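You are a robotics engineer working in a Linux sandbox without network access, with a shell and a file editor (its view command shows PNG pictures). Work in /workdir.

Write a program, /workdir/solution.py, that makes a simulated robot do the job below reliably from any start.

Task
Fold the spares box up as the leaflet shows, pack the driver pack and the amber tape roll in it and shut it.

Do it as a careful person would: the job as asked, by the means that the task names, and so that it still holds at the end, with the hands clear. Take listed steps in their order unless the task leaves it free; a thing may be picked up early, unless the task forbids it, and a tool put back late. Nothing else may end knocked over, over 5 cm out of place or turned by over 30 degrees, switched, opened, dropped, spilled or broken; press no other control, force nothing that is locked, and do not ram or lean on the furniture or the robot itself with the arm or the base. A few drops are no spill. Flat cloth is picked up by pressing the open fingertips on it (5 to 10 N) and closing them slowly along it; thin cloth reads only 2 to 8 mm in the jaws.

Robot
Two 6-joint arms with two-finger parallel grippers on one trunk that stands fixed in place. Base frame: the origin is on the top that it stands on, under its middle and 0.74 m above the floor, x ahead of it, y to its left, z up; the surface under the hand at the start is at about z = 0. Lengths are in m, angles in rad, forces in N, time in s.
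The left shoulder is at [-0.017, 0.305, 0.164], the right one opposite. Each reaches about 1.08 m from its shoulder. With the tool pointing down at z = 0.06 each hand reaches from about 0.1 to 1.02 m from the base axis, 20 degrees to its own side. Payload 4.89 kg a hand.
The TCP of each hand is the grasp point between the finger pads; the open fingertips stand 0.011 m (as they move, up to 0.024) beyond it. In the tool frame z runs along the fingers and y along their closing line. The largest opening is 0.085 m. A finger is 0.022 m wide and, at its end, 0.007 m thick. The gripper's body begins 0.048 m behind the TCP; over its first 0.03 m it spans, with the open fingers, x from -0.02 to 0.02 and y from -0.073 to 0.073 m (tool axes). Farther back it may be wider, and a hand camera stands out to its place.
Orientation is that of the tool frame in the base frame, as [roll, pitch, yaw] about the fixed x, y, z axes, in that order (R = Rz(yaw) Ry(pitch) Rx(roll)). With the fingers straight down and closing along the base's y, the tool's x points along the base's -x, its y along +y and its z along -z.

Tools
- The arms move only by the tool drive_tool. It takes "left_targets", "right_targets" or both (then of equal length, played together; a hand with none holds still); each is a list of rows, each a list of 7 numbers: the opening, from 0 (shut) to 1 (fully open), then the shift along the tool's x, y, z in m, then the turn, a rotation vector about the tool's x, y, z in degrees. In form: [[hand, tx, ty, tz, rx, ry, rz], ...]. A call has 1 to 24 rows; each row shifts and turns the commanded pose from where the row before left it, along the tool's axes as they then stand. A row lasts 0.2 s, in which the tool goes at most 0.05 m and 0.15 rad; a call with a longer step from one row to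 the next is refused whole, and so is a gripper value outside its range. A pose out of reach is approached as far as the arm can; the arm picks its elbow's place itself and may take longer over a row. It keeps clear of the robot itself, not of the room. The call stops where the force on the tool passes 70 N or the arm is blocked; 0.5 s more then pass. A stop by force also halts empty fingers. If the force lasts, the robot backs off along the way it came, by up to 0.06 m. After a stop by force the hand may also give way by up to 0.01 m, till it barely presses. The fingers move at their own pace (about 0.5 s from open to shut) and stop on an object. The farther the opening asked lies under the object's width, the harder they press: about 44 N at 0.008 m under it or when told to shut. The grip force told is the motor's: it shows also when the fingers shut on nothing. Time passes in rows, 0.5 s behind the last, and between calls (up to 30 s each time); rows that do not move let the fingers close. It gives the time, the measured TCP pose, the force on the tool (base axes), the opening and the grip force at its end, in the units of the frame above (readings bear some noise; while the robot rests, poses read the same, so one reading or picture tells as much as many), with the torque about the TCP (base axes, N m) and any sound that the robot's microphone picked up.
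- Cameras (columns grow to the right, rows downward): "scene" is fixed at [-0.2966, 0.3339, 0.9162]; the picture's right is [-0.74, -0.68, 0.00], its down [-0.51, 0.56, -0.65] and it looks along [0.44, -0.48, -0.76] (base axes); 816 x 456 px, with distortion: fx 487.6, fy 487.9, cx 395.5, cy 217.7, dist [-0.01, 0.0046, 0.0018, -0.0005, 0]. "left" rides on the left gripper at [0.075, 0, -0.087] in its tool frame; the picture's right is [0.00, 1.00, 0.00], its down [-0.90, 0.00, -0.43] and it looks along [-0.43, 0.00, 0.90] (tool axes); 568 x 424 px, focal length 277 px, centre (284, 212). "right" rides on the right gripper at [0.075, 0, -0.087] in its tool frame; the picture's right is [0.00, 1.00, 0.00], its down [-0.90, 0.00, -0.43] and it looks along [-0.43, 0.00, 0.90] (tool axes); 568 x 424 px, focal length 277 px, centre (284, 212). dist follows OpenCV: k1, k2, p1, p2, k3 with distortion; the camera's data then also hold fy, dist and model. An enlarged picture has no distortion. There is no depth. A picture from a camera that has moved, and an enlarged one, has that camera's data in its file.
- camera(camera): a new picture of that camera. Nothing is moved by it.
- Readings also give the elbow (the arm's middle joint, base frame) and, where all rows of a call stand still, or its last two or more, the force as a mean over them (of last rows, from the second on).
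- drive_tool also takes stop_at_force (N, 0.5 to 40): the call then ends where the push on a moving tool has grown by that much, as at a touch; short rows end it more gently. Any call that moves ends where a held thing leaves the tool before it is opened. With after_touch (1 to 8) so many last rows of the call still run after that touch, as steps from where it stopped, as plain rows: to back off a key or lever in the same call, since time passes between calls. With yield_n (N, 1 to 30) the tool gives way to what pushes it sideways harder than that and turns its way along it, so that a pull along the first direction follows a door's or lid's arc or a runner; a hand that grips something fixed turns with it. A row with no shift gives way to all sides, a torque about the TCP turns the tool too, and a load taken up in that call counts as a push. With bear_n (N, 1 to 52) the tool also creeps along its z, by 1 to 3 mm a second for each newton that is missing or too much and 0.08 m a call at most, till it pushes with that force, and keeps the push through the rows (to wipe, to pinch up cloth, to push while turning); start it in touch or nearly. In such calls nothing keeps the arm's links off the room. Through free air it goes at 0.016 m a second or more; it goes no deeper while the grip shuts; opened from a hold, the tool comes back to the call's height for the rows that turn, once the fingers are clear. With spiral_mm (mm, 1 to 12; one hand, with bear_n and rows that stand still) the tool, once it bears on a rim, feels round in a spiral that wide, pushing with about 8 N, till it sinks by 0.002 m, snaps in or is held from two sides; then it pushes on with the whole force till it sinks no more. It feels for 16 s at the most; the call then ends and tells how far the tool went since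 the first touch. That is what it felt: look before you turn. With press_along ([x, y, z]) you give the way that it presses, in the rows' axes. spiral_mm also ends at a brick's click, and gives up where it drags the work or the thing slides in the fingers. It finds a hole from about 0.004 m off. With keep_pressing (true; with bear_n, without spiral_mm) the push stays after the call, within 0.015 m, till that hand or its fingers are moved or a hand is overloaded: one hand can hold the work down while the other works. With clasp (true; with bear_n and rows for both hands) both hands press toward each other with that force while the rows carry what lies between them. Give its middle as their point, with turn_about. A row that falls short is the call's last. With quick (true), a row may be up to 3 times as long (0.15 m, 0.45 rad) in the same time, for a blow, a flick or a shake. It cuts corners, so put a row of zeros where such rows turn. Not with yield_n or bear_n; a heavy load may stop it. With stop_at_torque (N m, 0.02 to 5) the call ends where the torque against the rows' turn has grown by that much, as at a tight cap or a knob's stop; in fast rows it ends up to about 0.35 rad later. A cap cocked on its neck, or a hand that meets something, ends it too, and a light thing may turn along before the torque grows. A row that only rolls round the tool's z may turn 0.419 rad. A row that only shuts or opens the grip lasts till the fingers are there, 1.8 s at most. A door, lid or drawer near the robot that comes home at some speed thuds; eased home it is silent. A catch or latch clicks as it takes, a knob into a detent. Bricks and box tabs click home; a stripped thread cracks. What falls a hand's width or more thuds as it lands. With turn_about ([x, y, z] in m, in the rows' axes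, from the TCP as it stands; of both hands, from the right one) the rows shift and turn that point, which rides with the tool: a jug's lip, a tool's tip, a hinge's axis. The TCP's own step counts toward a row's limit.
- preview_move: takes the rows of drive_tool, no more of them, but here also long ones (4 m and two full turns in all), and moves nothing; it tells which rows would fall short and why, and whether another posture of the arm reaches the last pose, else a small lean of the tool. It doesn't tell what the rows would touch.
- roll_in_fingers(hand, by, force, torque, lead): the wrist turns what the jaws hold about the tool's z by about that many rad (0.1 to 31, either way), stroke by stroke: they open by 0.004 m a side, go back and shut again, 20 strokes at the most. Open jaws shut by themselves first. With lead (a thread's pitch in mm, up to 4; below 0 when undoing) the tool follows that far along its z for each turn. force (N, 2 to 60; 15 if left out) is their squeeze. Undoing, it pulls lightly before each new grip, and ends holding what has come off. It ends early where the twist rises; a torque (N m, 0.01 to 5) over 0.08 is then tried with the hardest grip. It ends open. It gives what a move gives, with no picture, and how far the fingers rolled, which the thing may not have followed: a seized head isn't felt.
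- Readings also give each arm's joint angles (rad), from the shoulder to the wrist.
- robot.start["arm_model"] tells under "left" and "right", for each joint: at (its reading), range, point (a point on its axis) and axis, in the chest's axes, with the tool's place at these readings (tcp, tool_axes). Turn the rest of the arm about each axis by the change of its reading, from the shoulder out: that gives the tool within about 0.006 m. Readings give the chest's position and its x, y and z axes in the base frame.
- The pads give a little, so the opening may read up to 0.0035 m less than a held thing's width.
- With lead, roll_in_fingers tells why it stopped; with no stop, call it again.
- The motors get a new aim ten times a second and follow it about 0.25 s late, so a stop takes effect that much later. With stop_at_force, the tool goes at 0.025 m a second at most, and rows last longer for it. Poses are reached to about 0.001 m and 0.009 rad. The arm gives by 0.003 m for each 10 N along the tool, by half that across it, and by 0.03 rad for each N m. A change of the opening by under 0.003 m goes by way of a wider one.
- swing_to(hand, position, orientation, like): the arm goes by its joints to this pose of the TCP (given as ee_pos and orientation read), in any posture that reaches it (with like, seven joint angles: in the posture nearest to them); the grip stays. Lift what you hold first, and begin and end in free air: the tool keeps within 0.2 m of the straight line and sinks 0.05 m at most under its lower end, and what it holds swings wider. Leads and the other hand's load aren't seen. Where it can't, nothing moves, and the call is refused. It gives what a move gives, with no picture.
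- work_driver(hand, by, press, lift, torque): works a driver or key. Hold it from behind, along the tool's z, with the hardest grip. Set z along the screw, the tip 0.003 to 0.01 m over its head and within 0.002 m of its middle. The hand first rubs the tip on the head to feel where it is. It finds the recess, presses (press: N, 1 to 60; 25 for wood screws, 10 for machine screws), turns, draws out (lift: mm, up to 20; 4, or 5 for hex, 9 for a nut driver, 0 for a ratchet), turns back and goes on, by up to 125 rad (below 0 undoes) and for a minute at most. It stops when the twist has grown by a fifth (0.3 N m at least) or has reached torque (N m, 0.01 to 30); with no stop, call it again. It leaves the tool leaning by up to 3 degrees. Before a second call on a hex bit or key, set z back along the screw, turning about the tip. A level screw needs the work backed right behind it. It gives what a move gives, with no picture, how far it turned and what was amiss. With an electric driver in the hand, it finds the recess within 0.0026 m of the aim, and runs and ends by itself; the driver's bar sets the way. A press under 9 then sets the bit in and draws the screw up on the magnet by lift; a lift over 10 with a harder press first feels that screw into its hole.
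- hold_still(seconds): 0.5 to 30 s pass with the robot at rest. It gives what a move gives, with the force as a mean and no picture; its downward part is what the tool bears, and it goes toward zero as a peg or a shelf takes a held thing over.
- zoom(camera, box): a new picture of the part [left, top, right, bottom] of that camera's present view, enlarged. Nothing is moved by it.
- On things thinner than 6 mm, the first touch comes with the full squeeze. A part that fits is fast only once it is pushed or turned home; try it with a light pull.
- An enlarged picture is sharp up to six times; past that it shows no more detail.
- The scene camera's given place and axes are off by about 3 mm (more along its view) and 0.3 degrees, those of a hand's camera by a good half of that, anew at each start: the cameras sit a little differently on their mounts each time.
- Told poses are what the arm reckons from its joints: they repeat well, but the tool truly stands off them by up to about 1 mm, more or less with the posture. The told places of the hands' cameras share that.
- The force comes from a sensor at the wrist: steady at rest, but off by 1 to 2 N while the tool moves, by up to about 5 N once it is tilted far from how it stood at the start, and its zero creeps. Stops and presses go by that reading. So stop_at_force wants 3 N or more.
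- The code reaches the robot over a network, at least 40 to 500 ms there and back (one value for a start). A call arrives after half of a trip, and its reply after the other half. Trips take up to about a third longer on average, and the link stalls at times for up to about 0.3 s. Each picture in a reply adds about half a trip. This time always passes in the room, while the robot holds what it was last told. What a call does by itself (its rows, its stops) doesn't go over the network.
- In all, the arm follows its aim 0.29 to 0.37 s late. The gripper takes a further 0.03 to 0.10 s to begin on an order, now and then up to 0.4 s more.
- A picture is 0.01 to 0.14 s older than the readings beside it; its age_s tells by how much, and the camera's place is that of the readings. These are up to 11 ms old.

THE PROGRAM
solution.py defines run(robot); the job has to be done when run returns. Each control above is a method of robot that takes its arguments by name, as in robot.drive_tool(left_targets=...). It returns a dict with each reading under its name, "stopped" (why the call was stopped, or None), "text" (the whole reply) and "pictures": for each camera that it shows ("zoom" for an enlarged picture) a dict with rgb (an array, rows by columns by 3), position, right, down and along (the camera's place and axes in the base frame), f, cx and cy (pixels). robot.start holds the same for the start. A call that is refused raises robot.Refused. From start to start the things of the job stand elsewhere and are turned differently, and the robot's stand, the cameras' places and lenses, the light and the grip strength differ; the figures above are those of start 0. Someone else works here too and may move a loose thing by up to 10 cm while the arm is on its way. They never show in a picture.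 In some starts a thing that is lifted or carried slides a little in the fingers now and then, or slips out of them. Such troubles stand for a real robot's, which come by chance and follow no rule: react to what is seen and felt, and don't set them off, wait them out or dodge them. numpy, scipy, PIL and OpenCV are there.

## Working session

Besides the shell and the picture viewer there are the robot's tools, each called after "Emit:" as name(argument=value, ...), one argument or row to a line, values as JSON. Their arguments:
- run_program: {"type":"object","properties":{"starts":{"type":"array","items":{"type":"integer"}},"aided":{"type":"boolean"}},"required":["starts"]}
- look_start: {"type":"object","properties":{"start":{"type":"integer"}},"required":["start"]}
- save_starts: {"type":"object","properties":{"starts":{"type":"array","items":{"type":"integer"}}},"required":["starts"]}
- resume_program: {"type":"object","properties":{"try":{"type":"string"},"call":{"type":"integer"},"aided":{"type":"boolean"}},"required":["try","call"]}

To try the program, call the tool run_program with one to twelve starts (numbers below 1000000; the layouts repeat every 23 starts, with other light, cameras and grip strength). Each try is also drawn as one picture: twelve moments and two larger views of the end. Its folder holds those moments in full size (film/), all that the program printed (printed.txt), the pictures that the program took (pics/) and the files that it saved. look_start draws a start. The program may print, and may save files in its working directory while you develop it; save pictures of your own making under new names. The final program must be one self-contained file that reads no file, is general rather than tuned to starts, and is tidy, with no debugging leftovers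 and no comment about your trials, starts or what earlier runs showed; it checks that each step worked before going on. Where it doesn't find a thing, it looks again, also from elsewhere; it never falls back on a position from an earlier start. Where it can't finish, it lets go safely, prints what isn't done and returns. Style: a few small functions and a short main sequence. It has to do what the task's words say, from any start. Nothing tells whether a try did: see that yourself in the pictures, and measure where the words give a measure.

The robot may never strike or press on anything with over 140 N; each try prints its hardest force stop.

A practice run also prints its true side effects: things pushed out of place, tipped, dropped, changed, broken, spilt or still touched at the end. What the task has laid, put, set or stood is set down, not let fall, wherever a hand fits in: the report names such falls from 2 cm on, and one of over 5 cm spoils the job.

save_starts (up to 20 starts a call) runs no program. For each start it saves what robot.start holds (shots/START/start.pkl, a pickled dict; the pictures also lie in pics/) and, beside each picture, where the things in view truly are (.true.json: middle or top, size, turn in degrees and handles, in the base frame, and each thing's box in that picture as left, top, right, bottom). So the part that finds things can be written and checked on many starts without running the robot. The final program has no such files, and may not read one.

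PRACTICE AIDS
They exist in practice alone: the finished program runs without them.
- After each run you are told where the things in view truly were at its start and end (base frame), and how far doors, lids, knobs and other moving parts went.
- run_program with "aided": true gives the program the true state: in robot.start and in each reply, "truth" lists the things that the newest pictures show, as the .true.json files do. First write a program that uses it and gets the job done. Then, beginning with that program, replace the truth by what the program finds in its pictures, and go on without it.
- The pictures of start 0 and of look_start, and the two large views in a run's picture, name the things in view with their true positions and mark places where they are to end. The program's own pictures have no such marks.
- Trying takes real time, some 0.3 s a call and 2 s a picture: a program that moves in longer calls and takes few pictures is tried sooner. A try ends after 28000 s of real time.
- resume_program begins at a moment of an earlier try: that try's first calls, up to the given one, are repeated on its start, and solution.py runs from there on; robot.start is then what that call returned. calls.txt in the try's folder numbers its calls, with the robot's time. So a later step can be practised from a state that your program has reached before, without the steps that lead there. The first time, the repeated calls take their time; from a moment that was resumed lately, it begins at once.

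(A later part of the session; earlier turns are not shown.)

```bash
cd /workdir && ls && wc -l src/*.py && cat dev/b dev/s dev/l dev/at && cat dev/spy.py dev/t2.py dev/res.py
```

```text
__pycache__
dev
old
pics
runs
shots
solution.py
src
start0
tmp
  144 src/a_geom.py
   68 src/b_box.py
  236 src/c_motion.py
  269 src/d_vision.py
  221 src/e_strokes.py
  255 src/f_plan.py
  270 src/g_job.py
 1463 total
#!/bin/bash
cd /workdir; cat src/*.py dev/dbg.py $(for x in "$@"; do echo dev/$x.py; done) > solution.py; python3 -m py_compile solution.py
#!/usr/bin/env python3
"""compact summary of the newest run (or run number)"""
import sys,glob,re,os
D=glob.glob('/workdir/runs/*'); n=int(sys.argv[1]) if sys.argv[1:] else max(int(os.path.basename(d).split('_')[0]) for d in D)
for d in sorted(glob.glob(f'/workdir/runs/{n:03d}_*'),key=lambda d:int(d.split('start')[1])):
    k=int(d.split('start')[1]); out=f'[{k}={k%23}]'; worst=0
    for l in open(d+'/log.txt'):
        l=l.strip()
        if l.startswith('# '): out+=' '+l[2:].replace('front ear','FE').replace('back ear','BE').replace('carry amber tape ','').replace('carry driver ','').replace('side','S').replace('wing','W')
        elif l.startswith('<t='):
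            m=re.search(r'n=(\d+) a=([\d.]+)>(?: e=(\S+))?(.*)',l)
            if int(m[1])>2 or float(m[2])<0.94: out+=f'(n{m[1]} a{m[2]})'
            if m[3]: worst=max(worst,*[abs(float(x)) for x in m[3].split(',')[:2]])
            R={'S':(80,93),'FE':(78,92),'BE':(80,95),'W':(87,99),'FL':(64,92),'BK':(5,92)}
            for nm,a,b in re.findall(r'(\S+)=(-?\d+)/(-?\d+)',m[4]):
                lo,hi=R.get(nm.rstrip('+-'),(0,0)); a=int(a)
                if not(lo<=a<=hi) and not (nm[1]=='E' and -14<a<2) and not (nm,round(a/10)) in (('FR',3),('FR',9),('RIM',5),('RIM',9),('RIM',10),('IN',0),('IN',8),('IN',9),('LID',9),('LID',0)) and a!=0: out+=f'<{nm}={a}/{b}>'
        elif l.startswith('!'): out+=' cc' if 'click, click' in l else ' {'+re.sub(r'stopped in row \d+ \(\w+ hand\): |the force on the tool | hand out of reach.*can','',l[2:])[:70]+'}'
        elif l.startswith('leaflet'): out+=' '+re.sub(r'\s+',' ',l.split('] ',1)[1] if l[8]=='[' else l).split(' off')[0]
        elif l.startswith(('<','Looking')): pass
        else: out+=' ['+l[:150]+']'
    print(out,f'err {worst}')
#!/bin/bash
n=${1:-1}
for d in $(ls -d /workdir/runs/* | sort -t/ -k4 -n | tail -$n); do echo "#### $d"; cut -c1-220 $d/log.txt | sed -z 's/\n   </ </g'; done
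#!/bin/bash
# at run start tag [n]: state before the n-th occurrence of a step
cd /workdir/dev; d=$(printf "../runs/%03d_start$2" $1)
p=$(grep -E "^# |<t=" $d/log.txt | grep -B1 -m${4:-1} -F "# $3" | grep "<t=" | tail -1 | sed 's/.* p\([0-9]*\) .*/\1/'); python3 st.py $1 $2 $p

# ---- spying wrappers: log estimates against the truth (if aided) and keep the pictures
import traceback
TAG=['survey']
def fmt(a,b,m=360):
    d=turn(Z,-b[2])[:2,:2]@(a-b)[:2]*1000
    return '%.1f,%.1f,%.1f'%(*d,(a[2]-b[2]+m/2)%m-m/2)
def spy(robot):
    d,c=robot.drive_tool,robot.camera
    def drive_tool(**k):
        r=d(**k)
        if (r['stopped'] and 'left the tool' not in r['stopped']) or 'heard' in r['text'] or 'out of reach' in r['text']:
            h=list(k)[0][:-8]; print('    !',f"t={r['t']:.0f}",h, (r['stopped'] or '')[:70], *[l[:90] for l in r['text'].split('\n') if 'heard' in l or 'out of reach' in l], np.array(r[h+'_ee_pos']) if r['stopped'] else '')
        return r
    def camera(camera):
        rep=note(c(camera=camera)); rig=RIGS[-1]; out=dict(rep['pictures'][camera])
        out['rgb']=cv2.imencode('.png',out['rgb'])[1]; out['cam']=camera; out['tag']=TAG[0]
        out['reading']={k:v for k,v in rig.reading.items() if k not in ('pictures','text','truth')}; out['truth']={k:dict(v) for k,v in TRUTH.items()}; out['folds']=dict(rig.folds); out['box']=rig.box
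        out['offsets']={h:o.copy() for h,o in rig.offsets.items()}; out['leaflet']=rig.room.leaflet; out['items']=dict(rig.items)
        pickle.dump(out,open(f'p{NSHOT[0]:03d}.pkl','wb')); NSHOT[0]+=1
        return rep
    robot.drive_tool=drive_tool; robot.camera=camera
def wrapped(name,before=None,after=None):
    f=globals()[name]
    def g(*a,**k):
        if before: before(*a,**k)
        try: r=f(*a,**k)
        except Failed as e:
            if not getattr(e,'told',0): print('  FAILED in',name,':',str(e)[:60]); e.told=1
            raise
        if after: after(r,*a,**k)
        return r
    globals()[name]=g
def after_look(views,rig,*s):
    out=f"   <t={rig.reading['t']:.0f} p{NSHOT[0]-1} {rig.box[0]:.3f},{rig.box[1]:.3f},{rig.box[2]:.0f} n={len(views)} a={agreement(views,rig.box,rig.folds):.2f}>"
    T=true_folds()
    if 'spares box' in TRUTH: out+=' e='+fmt(rig.box,true_box())
    else: T=rig.folds
    out+=' '+' '.join(f"{SHORT[k]}={v:.0f}/{rig.folds.get(k,0):.0f}" for k,v in T.items() if abs(v-LASTF.get(k,0))>2.5 or abs(v-rig.folds.get(k,0))>(25 if 'ear' in k else 8))
    LASTF.update({k:v for k,v in T.items() if abs(v-LASTF.get(k,0))>2.5}); print(out)
def after_locate(_,rig,name,views):
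    t=TRUTH.get(name); print(f'   <{name[-4:]} p{NSHOT[0]-1}>',np.round(rig.items[name],3), fmt(rig.items[name],np.array([*t['centre'][:2],t['yaw']]),180) if t else '')
def after_survey(_,rig):
    L=true_leaflet(); r=rig.room; print('leaflet',r.leaflet,fmt(r.leaflet,L) if L is not None and r.leaflet is not None else L,'walls',np.array(r.walls),'x',MAP[r.to_edge>0][:,0].min().round(3),MAP[r.to_edge>0][:,0].max().round(3),'clutter',(r.to_clutter==0).sum(),'off',*(1000*o for o in rig.offsets.values()))
    pickle.dump((r.__dict__,rig.box,rig.items,rig.offsets),open('room.pkl','wb'))
def tag(t): TAG[0]=t; print('#',t)
_init=Rig.__init__
def init(s,robot): spy(robot); _init(s,robot); RIGS.append(s); note(robot.start)
Rig.__init__=init
wrapped('look',None,after_look); wrapped('locate',None,after_locate); wrapped('survey',None,after_survey)
wrapped('fold',lambda rig,step:tag(step)); wrapped('slide_box',lambda *a:tag('slide'),lambda _,rig,s:print('   <goal>',rig.box.round(3)))
wrapped('carry',lambda rig,name,t:tag('carry '+name),lambda ok,*a: ok or print('  lost')); wrapped('confirm')
_run=run
def run(robot):
    try: _run(robot)
    except Exception: print(traceback.format_exc()[-900:])
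    print('end t',RIGS[-1].reading['t'],'cpu',round(time.process_time()))
def after_plan(r,rig,name,source,targets):
    if r and TAG[0].startswith('carry'): print('   <plan>',r[0],np.round(r[2],3),np.round(r[3],3),'lean',round(np.degrees(np.arccos(-r[1][0][0][0][1][2,2]))))
wrapped('plan_carry',None,after_plan)
_travel=Rig.travel
def travel(rig,hand,goal,load=None):
    ok=_travel(rig,hand,goal,load)
    if load and not (ok and rig.opening(hand)>0.03): print('  carried',ok,round(rig.opening(hand),4))
    return ok
Rig.travel=travel
def _run(robot):
    rig=begin(robot); print(rig.items)
    _, hand, stroke, hold = pair_up(rig, rig.box, *map(Choice, ways_to('tuck', rig.folds)))
    clear_away(rig, swept_by([rig.box], stroke))

# ---- resume helper: state from an earlier run's files
VERB=[0]
_drive=Rig.drive; _perform=perform; INSIDE=[0]
def perform(*a):
    INSIDE[0]=1
    try: _perform(*a)
    finally: INSIDE[0]=0
def drive(rig,hand,poses,*a):
    if not (VERB[0] and INSIDE[0]): return _drive(rig,hand,poses,*a)
    for i in range(0,len(poses),SPLIT):
        _drive(rig,hand,poses[i:i+SPLIT],*a); show(rig,hand[0]+str(VERB[0]),[hand]); peek(rig,hand,save=f'v{VERB[0]:02d}'); VERB[0]+=1
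Rig.drive=drive
SPLIT=99
def begin(robot):
    rig=Rig(robot); state=pickle.loads(__import__('zlib').decompress(STATE))
    rig.room.__dict__.update(state['room']); rig.box,rig.folds,rig.offsets,rig.items=state['box'],state['folds'],state['offsets'],state['items']
    rig.room.bare_around=np.float64(rig.room.bare_around); rig.room.to_edge=np.float64(rig.room.to_edge); rig.room.to_clutter=np.float64(rig.room.to_clutter)
    rig.aim={h:shifted(a,0,0.0) for h,a in rig.aim.items()}; rig.clicks=2*(rig.folds.get('front',0)>85)
    return rig
```

```bash
cd /workdir && cat src/a_geom.py src/b_box.py src/c_motion.py
```

```text
"""Fold the spares box, pack the driver pack and the amber tape roll in it, and shut it."""
import collections
import contextlib
import itertools

import cv2
import numpy as np
from scipy import ndimage
from scipy.spatial.distance import cdist
from scipy.spatial.transform import Rotation

HANDS = ("left", "right")
X, Y, Z = np.eye(3)


class Failed(Exception):
    """A step could not be done."""


# ---------------------------------------------------------------- geometry

def turn(axis, degrees):
    return cv2.Rodrigues(np.radians(degrees) * np.asarray(axis, float))[0]


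def heading(degrees):
    return np.array([np.cos(np.radians(degrees)), np.sin(np.radians(degrees)), 0.0])


def down(yaw, lean=0.0, toward=0.0):
    """Tool axes: fingers down, camera on the side `yaw`, wrist leaning by `lean` to `toward`."""
    return turn(heading(toward + 90), lean) @ turn(Z, yaw) @ np.diag([1.0, -1.0, -1.0])


def place(pose, points):
    """Base-frame places of points given in the frame pose = (x, y, yaw) on the table."""
    return np.asarray(points, float) @ turn(Z, pose[2]).T + [pose[0], pose[1], 0.0]


def local(pose, points):
    return (np.asarray(points, float) - [pose[0], pose[1], 0.0]) @ turn(Z, pose[2])


def wrap(degrees):
    return (degrees + 180.0) % 360.0 - 180.0


def other(hand):
    return HANDS[hand == "left"]


# ---------------------------------------------------------------- the arms

ARM_FOOT = np.array([0.06, -0.42, 0.164])       # right arm; the left one is its mirror image
UPPER, FORE, SIDESTEP, WRIST, TOOL = 0.425, 0.392, 0.134, 0.1, 0.242
JOINT_LOW = np.array([-2.93, -1.62, 0.25, -1.11, 0.25, -3.0])
JOINT_HIGH = np.array([2.93, 1.92, 2.75, 4.72, 2.89, 3.0])
MIRROR = {"left": np.array([1.0, -1.0, 1.0]), "right": np.ones(3)}
FULL_OPEN, FINGER_WIDE, FINGER_THICK = 0.085, 0.022, 0.007


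def tip_depth(gap):
    """How far the fingertips stand beyond the TCP at this opening."""
    return np.interp(gap, [0, 0.013, 0.026, 0.038, 0.051, 0.064, 0.075, 0.085],
                     [0.0233, 0.0237, 0.0233, 0.0222, 0.0203, 0.0174, 0.0141, 0.0104])


def joints_for(hand, p, R):
    """Elbow-up joint angles for (arrays of) tool poses; NaN where there are none."""
    m = MIRROR[hand]
    tx, tz = R[..., 0] * m, R[..., 2] * m
    w = p * m - TOOL * tz - ARM_FOOT
    with np.errstate(invalid="ignore"):
        pan = np.arctan2(w[..., 1], w[..., 0]) - np.arcsin(SIDESTEP / np.hypot(w[..., 0], w[..., 1]))
        out = np.stack([np.cos(pan), np.sin(pan), 0 * pan], -1)
        side = np.cross(Z, out)
        link = np.cross(tz, side)
        link /= np.linalg.norm(link, axis=-1, keepdims=True)
        w = w - WRIST * link
        far, high = (w * out).sum(-1), w[..., 2]
        elbow = np.arccos((far ** 2 + high ** 2 - UPPER ** 2 - FORE ** 2) / (2 * UPPER * FORE))
        lift = np.arctan2(far, high) - np.arctan2(FORE * np.sin(elbow), UPPER + FORE * np.cos(elbow))
        pitch = lift + elbow + np.arctan2(link[..., 2], (link * out).sum(-1))
        roll = np.arctan2((np.cross(tx, link) * tz).sum(-1), -(tx * link).sum(-1))
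        q = np.stack([pan, lift, elbow, pitch, np.arccos((tz * side).sum(-1)), roll], -1)
        return np.where(((q > JOINT_LOW) & (q < JOINT_HIGH)).all(-1, keepdims=True), q, np.nan)


def skeleton(hand, q):
    """Shoulder, elbow, wrist, sideways axis, wrist link, TCP and tool axes at joint angles q."""
    pan, lift, elbow, pitch, bend, roll = (q[..., i, None] for i in range(6))
    out = np.cos(pan) * X + np.sin(pan) * Y
    side = np.cross(Z, out)
    knee = ARM_FOOT + UPPER * (np.sin(lift) * out + np.cos(lift) * Z)
    wrist = knee + FORE * (np.sin(lift + elbow) * out + np.cos(lift + elbow) * Z)
    link = np.cos(pitch - lift - elbow) * out + np.sin(pitch - lift - elbow) * Z
    tz = np.cos(bend) * side + np.sin(bend) * np.cross(side, link)
    tx = -np.cos(roll) * link - np.sin(roll) * np.cross(tz, link)
    tcp = wrist + SIDESTEP * side + WRIST * link + TOOL * tz
    m = MIRROR[hand]
    axes = np.stack([tx * m, np.cross(tz * m, tx * m), tz * m], -1)
    return (ARM_FOOT + 0 * knee) * m, knee * m, wrist * m, side * m, link * m, tcp * m, axes


def chain(a, b, radius, count):
    """Spheres (x, y, z, radius) from a to b."""
    share = np.linspace(0, 1, count)[:, None]
    centres = np.asarray(a)[..., None, :] * (1 - share) + np.asarray(b)[..., None, :] * share
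    return np.concatenate([centres, np.full_like(centres[..., :1], radius)], -1)


def gripper_spheres(gap):
    """The gripper with its camera, in the tool frame."""
    half, tip = gap / 2, tip_depth(gap)
    spheres = [[0, 0, -0.072, 0.028], [0.083, 0, -0.099, 0.023], [0.055, 0, -0.115, 0.012],
               [-0.038, 0, -0.1, 0.027]]
    for s in (-1, 1):
        spheres += [[0, s * (half + 0.004), tip - 0.01, 0.012], [0, s * (half + 0.006), tip - 0.028, 0.012],
                    [0, s * (half + 0.018), tip - 0.052, 0.018], [0, s * (0.034 + half * 0.6), tip - 0.072, 0.02],
                    [0, s * (0.046 + half * 0.25), tip - 0.092, 0.021]]
    return np.array(spheres)


def arm_spheres(hand, q, gap):
    foot, knee, wrist, side, link, tcp, axes = skeleton(hand, q)
    hub, tz, grip = wrist + SIDESTEP * side, axes[..., 2], gripper_spheres(gap)
    centres = tcp[..., None, :] + grip[:, :3] @ np.swapaxes(axes, -1, -2)
    return np.concatenate([
        chain(foot - 0.13 * Z, foot + 0.01 * Z, 0.074, 3),
        chain(foot + 0.08 * side, foot + 0.15 * side, 0.068, 2),
        chain(foot + 0.138 * side, knee + 0.138 * side, 0.055, 10)[..., 1:-1, :],
        chain(knee + 0.15 * side, knee + 0.015 * side, 0.066, 3),
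        chain(knee + 0.007 * side, wrist + 0.007 * side, 0.045, 10)[..., 1:-1, :],
        chain(wrist - 0.01 * side, hub, 0.045, 4),
        chain(hub - 0.02 * link, hub + 0.06 * link, 0.045, 3),
        chain(tcp - 0.26 * tz, tcp - 0.12 * tz, 0.043, 6),
        np.concatenate([centres, np.broadcast_to(grip[:, 3:], centres[..., :1].shape)], -1)], -2)


TRUNK_LINKS, HAND_LINKS = slice(0, 13), slice(26, None)
MAST = np.concatenate([chain([-0.01, 0, 0.025], [-0.01, 0, 0.03], 0.048, 1),
                       chain([0.028, 0, 0.072], [-0.06, 0, 0.072], 0.034, 4),
                       chain([-0.02, 0, 0.1], [-0.14, 0, 0.8], 0.024, 26)])
FEET = np.concatenate([MAST] + [chain(ARM_FOOT * m - 0.15 * Z, ARM_FOOT * m, 0.078, 5) for m in MIRROR.values()])


# ---------------------------------------------------------------- the blank
# Its frame: origin under the middle of the floor panel, y toward the lid. Outlines are in mm.

CARD = 0.003


def both_halves(half):
    return half + [(-x, y) for x, y in reversed(half)]


def cut_blank():
    """name -> (parent, a point of the crease, the way from it into the panel, outline)."""
    panels = {
        "floor": (None, (0, 0), Y, both_halves([(86.3, -81.7), (86.3, 81.7)])),
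        "front": ("floor", (0, -81.7), -Y, both_halves([(87.8, -132.6), (87.8, -81.7)])),
        "rim": ("front", (0, -132.6), -Y, both_halves([(84, -139.4), (84, -132.6)])),
        "inner": ("rim", (0, -139.4), -Y, both_halves([(81, -188.3), (84, -139.4)])),
        "back": ("floor", (0, 81.7), Y, both_halves([(86.3, 81.7), (86.3, 132.6)])),
        "lid": ("back", (0, 132.6), Y, both_halves([(82.2, 132.6), (82.2, 285.6)])),
        "flap": ("lid", (0, 285.6), Y, both_halves([(76.5, 285.6), (64.7, 327.6)]))}
    for s, mark in ((-1, "-"), (1, "+")):
        wing = [(82.2, 138.2), (91, 140), (100, 146), (110, 157), (118, 171), (124, 186), (124, 262), (82.2, 278.5)]
        side = [(86.3, -78.8), (137.2, -78.8), (137.2, 78.8), (86.3, 78.8)]
        ear = [(89.3, 78.8), (135.3, 78.8), (135.3, 117), (125, 137), (89.3, 137)]
        panels["wing" + mark] = ("lid", (s * 82.2, 222), s * X, [(s * x, y) for x, y in wing])
        panels["side" + mark] = ("floor", (s * 86.3, 0), s * X, [(s * x, y) for x, y in side])
        for e, end in ((-1, "front ear"), (1, "back ear")):
            panels[end + mark] = ("side" + mark, (s * 112, e * 78.3), e * Y, [(s * x, e * y) for x, y in ear])
    lay = lambda mm: np.c_[np.reshape(mm, (-1, 2)) / 1000, np.full(np.size(mm) // 2, CARD / 2)]
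    return {name: (parent, lay(crease)[0], way, lay(outline)) for name, (parent, crease, way, outline) in panels.items()}


PANELS = cut_blank()
LOCKED = {"side-": 89.5, "side+": 89.5, "front ear-": 90, "front ear+": 90, "front": 89.5, "rim": 90, "inner": 89}
SHUT = {"back": 88, "lid": 92, "flap": 78}


def panel_frame(name, folds):
    """Turn and shift that take a panel from the flat blank to where the folds (degrees) put it."""
    parent, crease, way, _ = PANELS[name]
    if parent is None:
        return np.eye(3), np.zeros(3)
    R, t = panel_frame(parent, folds)
    if not folds.get(name):
        return R, t
    bend = turn(np.cross(way, Z), folds[name])
    return R @ bend, t + R @ (crease - bend @ crease)


def folded(name, folds, points=None):
    R, t = panel_frame(name, folds)
    return (PANELS[name][3] if points is None else points) @ R.T + t


def panel_points(name, spacing):
    outline = PANELS[name][3]
    low, high = outline.min(0), outline.max(0)
    xs, ys = (np.linspace(low[i], high[i], 2 + int((high[i] - low[i]) / spacing)) for i in (0, 1))
    return np.array([[x, y, CARD / 2] for x in xs for y in ys])


def box_spheres(pose, folds, spacing=0.018, over=0.012):
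    """The card that stands higher than `over`, as small spheres."""
    points = np.concatenate([folded(name, folds, panel_points(name, spacing)) for name in PANELS])
    points = place(pose, points[points[:, 2] > over])
    return np.c_[points, np.full(len(points), 0.002)]


# ---------------------------------------------------------------- clearance

LEAFLET_HALF, LEAFLET_TOP = 0.21, np.array([0.147, 0.265])     # from the middle of its lower edge
LEAFLET_DEEP, CLUTTER_TOP, FARTHEST_AHEAD = 0.195, 0.13, 0.73
SHELF_LOW, BRACKET_LOW = 0.78, 0.61     # of the shelf on the wall
CELL = 0.005
MAP = np.stack(np.meshgrid(np.arange(-0.4, 0.8, CELL), np.arange(-0.9, 0.9, CELL), 0.0, indexing="ij"), -1)[:, :, 0]


def gaps(spheres, obstacles):
    """Least distance to the obstacles for each set (last but one axis) of spheres."""
    if not len(obstacles) or not spheres.size:
        return np.full(spheres.shape[:-2], 1.0)
    flat = spheres.reshape(-1, 4)
    apart = (cdist(flat[:, :3], obstacles[:, :3]) - obstacles[:, 3]).min(1) - flat[:, 3]
    return apart.reshape(spheres.shape[:-1]).min(-1)


def leaflet_gaps(spheres, leaflet):
    if leaflet is None:
        return np.full(spheres.shape[:-2], 1.0)
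    x, y, z = np.moveaxis(local(leaflet, spheres[..., :3]), -1, 0)
    up = np.clip((y * LEAFLET_TOP[0] + z * LEAFLET_TOP[1]) / (LEAFLET_TOP @ LEAFLET_TOP), 0, 1)
    face = np.hypot(y - up * LEAFLET_TOP[0], z - up * LEAFLET_TOP[1])
    prop = np.hypot(np.maximum(y - LEAFLET_DEEP, 0), np.maximum(z - LEAFLET_TOP[1], 0))
    across = np.where(y * LEAFLET_TOP[1] > np.minimum(z, LEAFLET_TOP[1]) * LEAFLET_TOP[0], prop, face)
    return (np.hypot(across, np.maximum(abs(x) - LEAFLET_HALF, 0)) - spheres[..., 3]).min(-1)


def on_map(chart, points):
    """The chart's values under the points."""
    cell = np.clip(np.rint((points[..., :2] - MAP[0, 0, :2]) / CELL).astype(int), 0, np.array(chart.shape) - 1)
    return chart[cell[..., 0], cell[..., 1]]


class Room:
    """What stands round the job. Till it has been seen, the arms keep to the robot's own width."""

    def __init__(self):
        self.leaflet, self.walls = None, (-0.54, 0.54)
        self.to_edge = self.to_clutter = np.ones(MAP.shape[:2])
        self.bare_around = np.zeros(MAP.shape[:2])

    def gaps(self, spheres):
        x, y, z, radius = np.moveaxis(spheres, -1, 0)
        clutter = np.hypot(on_map(self.to_clutter, spheres), np.maximum(z - CLUTTER_TOP, 0))
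        walls = np.minimum.reduce([y - self.walls[0], self.walls[1] - y, FARTHEST_AHEAD - x]) + 0.01
        shelf = np.minimum(SHELF_LOW - z, (FARTHEST_AHEAD - x + BRACKET_LOW - z) / np.sqrt(2) + 0.01)
        return np.minimum((np.minimum.reduce([clutter, walls, shelf]) - radius).min(-1), leaflet_gaps(spheres, self.leaflet))

    def arm_gaps(self, spheres):
        """Clearance of an arm from the room, the table, the mast and its own trunk."""
        hand, trunk = spheres[..., HAND_LINKS, None, :], spheres[..., None, TRUNK_LINKS, :]
        own = (np.linalg.norm(hand[..., :3] - trunk[..., :3], axis=-1) - hand[..., 3] - trunk[..., 3]).min((-1, -2))
        moving = spheres[..., 5:, :]
        table = (moving[..., :-10, 2] - moving[..., :-10, 3]).min(-1)
        return np.minimum.reduce([own - 0.011, table, gaps(moving, MAST), self.gaps(moving)])


def hand_spheres(poses):
    """Spheres of the gripper alone at each of these poses."""
    grips = [gripper_spheres(gap) for _, _, gap in poses]
    return np.array([np.c_[p + grip[:, :3] @ R.T, grip[:, 3]] for (p, R, _), grip in zip(poses, grips)])


def shifted(pose, by, gap=None):
    return pose[0] + by, pose[1], pose[2] if gap is None else gap


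# ---------------------------------------------------------------- motion

ASIDE = {hand: (np.array([0.38, -0.3, 0.42]) * MIRROR[hand], down(180), 0.0) for hand in HANDS}


class Rig:
    """The robot, its commanded poses (position, axes, opening) and what is known to be around it."""

    def __init__(self, robot):
        self.robot, self.reading = robot, robot.start
        self.aim = {hand: (*self.measured(hand), min(self.opening(hand), FULL_OPEN)) for hand in HANDS}
        self.box, self.offsets = None, {hand: np.zeros(3) for hand in HANDS}
        self.room, self.folds, self.clicks, self.items, self.packed = Room(), {}, 0, {}, set()
        self.random = np.random.default_rng(0)

    def measured(self, hand):
        turned = Rotation.from_euler("xyz", self.reading[hand + "_orientation"])
        return np.array(self.reading[hand + "_ee_pos"]), turned.as_matrix()

    def opening(self, hand):
        return self.reading[hand + "_opening"]

    def force(self, hand):
        return np.array(self.reading[hand + "_contact_force"])

    def joints(self, hand):
        return np.delete(self.reading[hand + "_joint angles"], 2)

    def spheres(self, hand):
        return arm_spheres(hand, self.joints(hand), self.aim[hand][2])

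    def drive(self, hand, path, step=0.045, swing=0.14):
        """Takes the hand through the poses, at most `step` metres and `swing` rad a row."""
        todo, jolts = fine_steps([self.aim[hand]] + list(path), step, swing), 0
        for _ in range(len(todo) + 5):
            rows, last = rows_through(self.aim[hand], todo[:24])
            self.reading = self.robot.drive_tool(**{hand + "_targets": rows})
            stop, mate_aim = self.reading["stopped"] or "", self.aim[other(hand)]
            self.clicks += self.reading["text"].count("click")
            if not stop and "out of reach" not in self.reading["text"]:
                self.aim[hand], todo = last, todo[24:]
                if not todo:
                    return
                continue
            for each in HANDS if stop else [hand]:
                self.aim[each] = (*self.measured(each), self.aim[each][2])
            # Slow work on the card goes on after a jolt. Card that bends between the fingers is
            # reported as lost, so the callers check their grip themselves.
            jolts += "force" in stop
            if not ("left the tool" in stop or "force" in stop and step < 0.02 and jolts < 3):
                break
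            if np.linalg.norm(self.aim[other(hand)][0] - mate_aim[0]) > 0.003:
                self.drive(other(hand), [mate_aim], 0.002)
            reached = np.argmin([np.linalg.norm(p - self.aim[hand][0]) for p, _, _ in todo[:24]])
            todo = fine_steps([self.aim[hand]] + todo[reached:], step / (1 + jolts), swing)
        raise Failed(f"the {hand} arm was held up ({stop or 'out of reach'})")

    def wait(self, seconds):
        self.reading = self.robot.hold_still(seconds=seconds)

    def obstacles(self, but=None):
        things = [[[*pose[:2], 0.0, 0.045]] for name, pose in self.items.items() if name != but]
        return np.concatenate([np.zeros((0, 4)), *things] + ([box_spheres(self.box, self.folds)] if self.box is not None else []))

    def route(self, hand, goal, load):
        """Joint angles along a clear way to the goal, or None."""
        start, end = joints_for(hand, *self.aim[hand][:2]), joints_for(hand, *goal[:2])
        start = self.joints(hand) if np.isnan(start).any() else start
        if np.isnan(end).any():
            return None
        things, mate = self.obstacles(but=load), self.spheres(other(hand))

        def clearance(q):
            spheres = arm_spheres(hand, q, goal[2])
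            low = spheres[..., -10:, 2].min(-1) - 0.02
            return np.minimum.reduce([self.room.arm_gaps(spheres), gaps(spheres, mate),
                                      gaps(spheres[..., 20:, :], things), low])

        at_ends = clearance(np.array([start, end]))
        for stops in self.detours(hand, goal, start, end) if gaps(arm_spheres(hand, end, goal[2]), mate) > 0.008 else []:
            corners = np.array([start, *stops, end])
            if np.isnan(corners).any():
                continue
            q = np.concatenate([np.linspace(a, b, 2 + int(abs(b - a).max() / 0.05))[1:] for a, b in zip(corners, corners[1:])])
            need = np.minimum.reduce([np.full(len(q), 0.025)] + [
                gap - 0.003 + 0.03 * abs(q - edge).max(1) for gap, edge in zip(at_ends, (start, end))])
            if (clearance(q[::5]) >= need[::5]).all() and (clearance(q) >= need).all():
                return q
        return None

    def detours(self, hand, goal, start, end):
        def over(z):
            for (p, R, _), q in ((self.aim[hand], start), (goal, end)):
                rise = max(z - p[2], 0)
                raised = joints_for(hand, p + rise * Z, R)
                yield np.where(np.isnan(raised), q - rise / (UPPER + FORE) * np.array([0, 1, 0, 1, 0, 0]), raised)

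        yield []
        for z in (0.13, 0.18, 0.25, 0.33):
            yield list(over(z))
        for spread in np.linspace(0.1, 0.7, 200):
            a, b = over(self.random.uniform(0.1, 0.35))
            middle = (a + b) / 2 + spread * self.random.normal(size=6) * [1, 0.7, 0.7, 0, 0, 0]
            middle[3] = middle[1] + middle[2]
            middle = np.clip(middle, JOINT_LOW, JOINT_HIGH)
            yield [a, np.r_[middle[:5], a[5]], np.r_[middle[:5], b[5]], b]

    def travel(self, hand, goal, load=None):
        """Goes to the goal through free air; tells whether there was a way."""
        if np.linalg.norm(self.aim[hand][0] - goal[0]) + 0.1 * np.linalg.norm(angle_between(self.aim[hand], goal)) < 3e-4:
            return True
        q = self.route(hand, goal, load)
        if q is None:
            return False
        tcp, axes = skeleton(hand, q)[5:]
        self.drive(hand, thinned([self.aim[hand]] + [(p, R, goal[2]) for p, R in zip(tcp, axes)]))
        if np.linalg.norm(self.measured(hand)[0] - goal[0]) > 0.0025:
            self.aim[hand] = (*self.measured(hand), goal[2])
            self.drive(hand, [goal])
        return True

    def gather(self, goals):
        """Takes the hands to these poses one after the other; a hand without one, or in the way, steps aside."""
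        goals = {**ASIDE, **goals}
        for blocker in (None, *HANDS):
            if blocker:
                self.travel(blocker, shifted(ASIDE[blocker], 0, self.aim[blocker][2]))
            first = other(blocker or "right")
            if [self.travel(hand, goals[hand]) for hand in (first, other(first), first)][1:] == [True, True]:
                return
        raise Failed("the arms have no clear way")


def angle_between(a, b):
    return Rotation.from_matrix(a[1].T @ b[1]).as_rotvec()


def rows_through(pose, path):
    """Rows for drive_tool, rounded so that no error adds up, and the pose at which they end."""
    rows = []
    for goal in path:
        shift = np.round(pose[1].T @ (goal[0] - pose[0]), 4)
        spin = np.round(np.degrees(angle_between(pose, goal)), 1)
        rows.append([float(value) for value in (np.clip(goal[2] / FULL_OPEN, 0, 1), *shift, *spin)])
        pose = pose[0] + pose[1] @ shift, pose[1] @ turn(spin, 1), goal[2]
    return rows, pose


def fine_steps(path, step, swing):
    steps = []
    for a, b in zip(path, path[1:]):
        spin = angle_between(a, b)
        count = int(np.ceil(max(np.linalg.norm(b[0] - a[0]) / step, np.linalg.norm(spin) / swing, 1)))
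        for share in np.arange(1, count + 1) / count:
            steps.append((a[0] + share * (b[0] - a[0]), a[1] @ Rotation.from_rotvec(share * spin).as_matrix(), b[2]))
    return steps


def thinned(path):
    """Leaves out the poses that one row can skip."""
    kept = [path[0]]
    for pose, following in zip(path[1:], path[2:]):
        if np.linalg.norm(following[0] - kept[-1][0]) > 0.045 or np.linalg.norm(angle_between(kept[-1], following)) > 0.14:
            kept.append(pose)
    return kept[1:] + [path[-1]]
```

```bash
cd /workdir && cat src/d_vision.py
```

```text
# ---------------------------------------------------------------- pictures

CAMERA_PLACE = np.array([0.075, 0, -0.087])
CAMERA_AXES = np.array([[0, 1, 0], [-0.903, 0, -0.43], [-0.43, 0, 0.903]])
PACK, ROLL = "driver pack", "amber tape roll"
SIZES = {PACK: (0.072, 0.046, 0.018), ROLL: (0.054, 0.054, 0.016)}


def behind_fingers(u, v, gap):
    """Whether a hand's own fingers may cover the ray with these slopes to the right and down."""
    return v > np.where(abs(u) < 4 * gap - 0.06, 0.4, 0.05 + 0.7 * np.maximum(abs(u) - 0.1 - 5 * gap, 0))


def screened(eye, points, spheres):
    """Which points the spheres hide from the eye."""
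    rays, centres = points - eye, spheres[:, :3] - eye
    length = np.linalg.norm(rays, axis=-1, keepdims=True)
    ahead = rays / length @ centres.T
    nearest = np.clip(ahead, 0, length)
    return ((centres ** 2).sum(1) - 2 * nearest * ahead + nearest ** 2 < spheres[:, 3] ** 2).any(-1)


def sort_colours(rgb):
    """Layers that tell for each pixel, from -1 to 1, whether it is card, pack, roll or grey; and how light it is."""
    red, green, blue = np.moveaxis(np.log(cv2.GaussianBlur(rgb.astype(np.float32), (0, 0), 0.7) + 4), -1, 0)
    redness, yellowness = red - green, green - blue
    pale = (abs(redness - 0.03) < 0.11) & (abs(yellowness - 0.06) < 0.14) & (green > 4.4) & (rgb.max(2) < 250)
    redness -= np.median(np.r_[redness[pale], 0.04])
    yellowness -= np.median(np.r_[yellowness[pale], 0.1])
    layers = {"card": np.minimum(redness + yellowness - 0.22, 3 * redness - 0.15) / 0.1,
              PACK: np.minimum.reduce([-redness - 0.18, 0.12 - 0.1 * redness - abs(yellowness + 0.05), green - 3.2]) / 0.08,
              ROLL: (redness - 0.2) / 0.18,
              "grey": (0.12 - abs(redness) - abs(yellowness)) / 0.04,
              "cut edge": cv2.GaussianBlur(cv2.morphologyEx(green, cv2.MORPH_BLACKHAT, np.ones((9, 9))), (0, 0), 1)}
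    layers[PACK] = cv2.morphologyEx(layers[PACK], cv2.MORPH_CLOSE, np.ones((7, 7)))
    return {**{name: np.clip(layer, -1, 1) for name, layer in layers.items()}, "light": green}


class View:
    """A hand camera's picture. Its layers are 0 wherever the robot may be in the way."""

    def __init__(self, picture, offset, robot_spheres, gap):
        self.axes = np.array([picture[axis] for axis in ("right", "down", "along")])
        self.position, self.offset = np.array(picture["position"]), offset
        self.focal, self.centre = picture["f"], np.array([picture["cx"], picture["cy"]]) - 0.5
        self.layers = sort_colours(picture["rgb"])
        rows, columns = np.indices(picture["rgb"].shape[:2])
        slopes = np.dstack([(np.dstack([columns, rows]) - self.centre) / self.focal, np.ones_like(rows)])
        self.rays = slopes @ self.axes
        covered = screened(self.position, self.position + self.rays[2::4, 2::4], robot_spheres + [0, 0, 0, 0.008])
        self.hide(behind_fingers(slopes[..., 0], slopes[..., 1], gap) | (cv2.resize(np.uint8(covered), rows.shape[::-1]) > 0))
        self.hide(ndimage.binary_dilation(self.layers[PACK] > 0.5, iterations=3), ["card"])
        self.layers["other card"] = self.layers["card"].copy()

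    def hide(self, where, names=None):
        for name in names or self.layers:
            self.layers[name][where] = 0
        self.fine = np.int8(100 * cv2.resize(self.layers["card"], None, fx=2, fy=2))

    def hide_leaflet(self, leaflet):
        if leaflet is not None:
            corners = [[x, *yz] for x in (-0.215, 0.215) for yz in ((0, 0), LEAFLET_TOP, (LEAFLET_DEEP, 0))]
            points = place(leaflet, np.concatenate([np.linspace(a, b, 30) for a, b in itertools.combinations(corners, 2)]))
            ahead = points[(points - self.position) @ self.axes[2] > 0.03]
            self.hide(self.silhouette([ahead] if len(ahead) else [])[::2, ::2] > 0)

    def project(self, points):
        seen = (points - self.position) @ self.axes.T - self.offset
        return self.centre + self.focal * seen[..., :2] / np.maximum(seen[..., 2:], 0.01)

    def sample(self, name, points):
        pixels = np.float32(self.project(points))
        return cv2.remap(self.layers[name], pixels.reshape(len(pixels), -1, 2), None, cv2.INTER_NEAREST).reshape(pixels.shape[:-1])

    def silhouette(self, solids):
        """Convex solids drawn at twice the picture's size."""
        mask = np.zeros(2 * np.array(self.rays.shape[:2]), np.uint8)
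        for corners in solids:
            cv2.fillConvexPoly(mask, cv2.convexHull(np.int32(32 * self.project(corners) + 8)), 1, shift=4)
        return mask

    def match(self, solids):
        """How many pixels of card the solids cover, less the others."""
        return cv2.sumElems(self.fine * self.silhouette(solids).view(np.int8))[0] / 400

    def rim(self, solids):
        """The card layer's known values along the solids' outline, positive where they agree with it."""
        inside = self.silhouette(solids)[::2, ::2]
        band = lambda width: cv2.morphologyEx(inside, cv2.MORPH_GRADIENT, np.ones((width, width))) > 0
        values = (self.layers["card"] * (2.0 * inside - 1))[band(11) & ~band(5)]
        return values[values != 0]


def snap(rig, hands=HANDS):
    """Views from these hands' cameras, once the arms have settled."""
    rig.wait(0.5)
    views = [View(rig.robot.camera(camera=hand)["pictures"][hand], rig.offsets[hand],
                  np.r_[FEET, rig.spheres(hand)[:23], rig.spheres(other(hand))], rig.opening(hand)) for hand in hands]
    for view in views:
        view.hide_leaflet(rig.room.leaflet)
    return views


# ---------------------------------------------------------------- finding things

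def climb(score, best, moves, sizes):
    """Takes the moves, forward or back and in ever smaller sizes, as long as the score rises."""
    value = score(best)
    for size in sizes:
        before = None
        while before != value:
            before = value
            for move in np.r_[moves, -np.asarray(moves)] * size:
                while (trial := score(best + move)) > value:
                    best, value = best + move, trial
    return best, value


def seen_at(views, layer, points):
    """A layer's mean at each point over the views that show it; 0 where none does."""
    seen = np.array([view.sample(layer, points) for view in views])
    return seen.sum(0) / np.maximum((seen != 0).sum(0), 1)


def search(views, layer, points, weights, yaws):
    """For each sixth of the yaws, the place on the table at which the weighted points meet most of a layer."""
    levels, cells = np.round(points[:, 2], 2), MAP[::2, ::2]
    charts = {z: np.pad(np.float32(seen_at(views, layer, MAP + z * Z)), 90) for z in set(levels)}
    found = []
    for yaw in yaws:
        shifts = 90 + np.rint(place((0, 0, yaw), points) / CELL).astype(int)
        total = sum(float(weight) * charts[z][i:i + MAP.shape[0]:2, j:j + MAP.shape[1]:2]
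                    for (i, j, _), z, weight in zip(shifts, levels, weights))
        found.append((total.max(), *cells.reshape(-1, 3)[total.argmax(), :2], yaw))
    return [np.array(max(found[i:i + len(found) // 6])[1:]) for i in range(0, len(found), len(found) // 6)]


def lattice(xs, ys, z=0.0):
    return np.array(list(itertools.product(xs, ys, [z])))


def balanced(depth):
    """Weights for the contrast between the points inside a shape (depth over 0) and those outside."""
    inside, outside = np.clip(depth, 0, 1), np.clip(-depth, 0, 1)
    return inside / inside.sum() - outside / outside.sum()


def patterns():
    """thing -> (layer, points, weights, yaws to try, contrast that it must reach)."""
    drawings = [(x, up, 0) for x in (-0.15, -0.05, 0.05, 0.15) for up in (0.142, 0.227)] + [(-0.1, 0.05, 0), (0.1, 0.05, 0)]
    sheet = lattice(np.linspace(-0.2, 0.2, 25), np.linspace(0.005, 0.29, 20))
    drawn = 0.042 - cdist(sheet * [1, 1.7, 0], np.multiply(drawings, [1, 1.7, 0])).min(1)
    pack = lattice(np.linspace(-0.052, 0.052, 27), np.linspace(-0.04, 0.04, 21), 0.009)
    ring = np.array([radius * heading(a) + 0.013 * Z for radius in np.arange(0.008, 0.039, 0.002) for a in range(0, 360, 15)])
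    return {"leaflet": ("other card", sheet @ turn(X, -61), balanced(drawn / 0.01), range(0, 360, 4), 0.5),
            PACK: (PACK, pack, balanced((np.divide(SIZES[PACK], 2) - abs(pack))[:, :2].min(1) / 0.012), range(0, 180, 15), 0.7),
            ROLL: (ROLL, ring, balanced(1 - abs(np.hypot(*ring.T[:2]) - 0.0215) / 0.006), range(0, 30, 5), 0.5)}


PATTERNS = patterns()
PLACE_MOVES = np.diag([0.001, 0.001, 0.4])


def find(views, thing, near=None):
    """Where the leaflet, the pack or the roll is, anywhere or near a place; None if it isn't seen."""
    layer, points, weights, yaws, enough = PATTERNS[thing]

    def contrast(pose):
        seen = seen_at(views, layer, place(pose, points))
        return weights @ np.where(seen == 0, np.mean(np.r_[seen[seen != 0], 0]), seen)

    guesses = search(views, layer, points, weights, yaws) if near is None else [near]
    pose, value = max((climb(contrast, guess, PLACE_MOVES * [1, 1, 2], (8, 4, 2, 1)) for guess in guesses), key=lambda fit: fit[1])
    return pose if value > enough else None


def find_blank(views, folds):
    """Where the box lies, if it has this shape."""
    grid = lattice(np.arange(-0.17, 0.18, 0.02), np.arange(-0.23, 0.37, 0.02))
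    apart = cdist(grid[:, :2], box_spheres((0, 0, 0), folds, 0.008, 0)[:, :2]).min(1)
    guesses = search(views, "card", grid[apart < 0.04], np.where(apart < 0.007, 1.0, -1.0)[apart < 0.04], range(0, 360, 4))
    return max((fit_box(views, guess, folds)[1] for guess in guesses), key=lambda box: agreement(views, box, folds))


CREASES = list(PANELS)[1:]
SLABS = {name: np.r_[panel[3] - CARD / 2 * Z, panel[3] + CARD / 2 * Z] for name, panel in PANELS.items()}
EAR_TOPS = {name: np.linspace(*PANELS[name][3][1:3], 14)[3:] for name in PANELS if "ear" in name}


def box_solids(box, folds):
    return [place(box, folded(name, folds, slab)) for name, slab in SLABS.items()]


def box_score(views, box, folds):
    solids = box_solids(box, folds)
    score = sum(view.match(solids) for view in views)
    if min(folds.get("side-", 0), folds.get("side+", 0)) > 60:
        tops = place(box, np.concatenate([folded(name, folds, top) for name, top in EAR_TOPS.items()]))
        score += 40 * sum(view.sample("cut edge", tops).sum() for view in views)
    return score


def fit_box(views, box, folds, free=(), sizes=(8, 4, 2, 1, 0.5)):
    """Improves the box's place and the angles of the free creases: (score, place, folds)."""
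    start = np.r_[box, [folds.get(name, 0) for name in free]]
    unit = dict(zip(free, 1.5 * np.eye(len(start))[3:]))
    shift = lambda length, yaw: np.r_[length * heading(box[2] + yaw), np.zeros(len(free))]
    moves = [np.r_[move, np.zeros(len(free))] for move in PLACE_MOVES] + list(unit.values())
    # Pairs of changes that leave much of the outline where it is.
    moves += [unit[name] - unit[PANELS[name][0]] for name in free if PANELS[name][0] in free and PANELS[name][1][0] == 0]
    moves += [unit[name] + shift(0.004, 90) for name in free if name in ("back", "lid")] + [moves[2] + shift(0.0008, 0)]
    split = lambda state: (state[:3], {**folds, **dict(zip(free, state[3:]))})
    most = [80 if name == "flap" else 102 for name in free]

    def score(state):
        impossible = state[3:] - np.clip(state[3:], -4, most)
        return box_score(views, *split(state)) - 1.5 * abs(state - start)[3:].sum() - 500 * abs(impossible).sum()

    state, value = climb(score, start, np.array(moves), sizes)
    return value, *split(state)


def measure_box(views, box, shapes):
    """The box's place and folds, given about where it is and the shapes between which it may be."""
    angles = {name: [shape.get(name, 0) for shape in shapes] for name in CREASES}
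    fits = []
    for folds in shapes:
        fixed = list(LOCKED) * (folds.get("inner") == LOCKED["inner"]) + ["wing-", "wing+", "flap"] * (folds.get("lid", 0) > 75)
        unsure = [name for name in CREASES if np.ptp(angles[name]) > 1 and name not in fixed]
        # Ears and the inner wall stand inside the outline; they are measured only where they are in doubt.
        free = [name for name in CREASES if "ear" not in name and name not in fixed
                and (name in unsure or angles[name][0] > 3 and name not in ("rim", "inner"))]
        _, at, _ = fit_box(views, box, folds, sizes=(16, 8, 4, 2, 1))
        for name in unsure:
            folds = max(({**folds, name: a} for a in (folds.get(name, 0), *np.arange(min(angles[name]), max(angles[name]) + 4, 8))),
                        key=lambda trial: box_score(views, at, trial) - 1.5 * abs(trial[name] - folds.get(name, 0)))
        fits.append(fit_box(views, at, folds, free, (4, 2, 1, 0.5)))
    return max(fits, key=lambda fit: fit[0])[1:]


def agreement(views, box, folds):
    """The share of the box's outline that the pictures bear out."""
    values = np.concatenate([view.rim(box_solids(box, folds)) for view in views])
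    return (values > 0).sum() / (len(values) + 20)


def calibrate(rig, views):
    """Finds how far each camera sits off its told place, from views of the flat blank from all sides."""
    def score(state):
        rig.offsets["left"][:], rig.offsets["right"][:] = state[3:6], state[6:]
        return box_score(views, state[:3], {}) - 2e7 * (state[3:] ** 2).sum()

    state, _ = climb(score, np.r_[rig.box, np.zeros(6)], np.diag([0.001, 0.001, 0.4] + [0.001] * 6), (1, 0.5, 0.25))
    score(state)
    rig.box = state[:3]


def table_end(views, way, nearest):
    """How far along a base axis the table reaches before something darker and grey begins, or None."""
    out, along = np.arange(nearest, 1.1, CELL), np.arange(-0.9, 0.9, CELL)
    points = out[:, None, None] * way + along[:, None] * np.cross(Z, way)
    votes = 0
    for view in views:
        light = np.where(view.sample("grey", points) > 0, view.sample("light", points), np.nan)
        votes = votes + (((light[:-12] - light[3:-9] > 0.12) & (light[12:] > 0)).sum(1) > 30)
    found = np.flatnonzero(votes >= 2)
    return out[found[0] + 2] if len(found) else None
```

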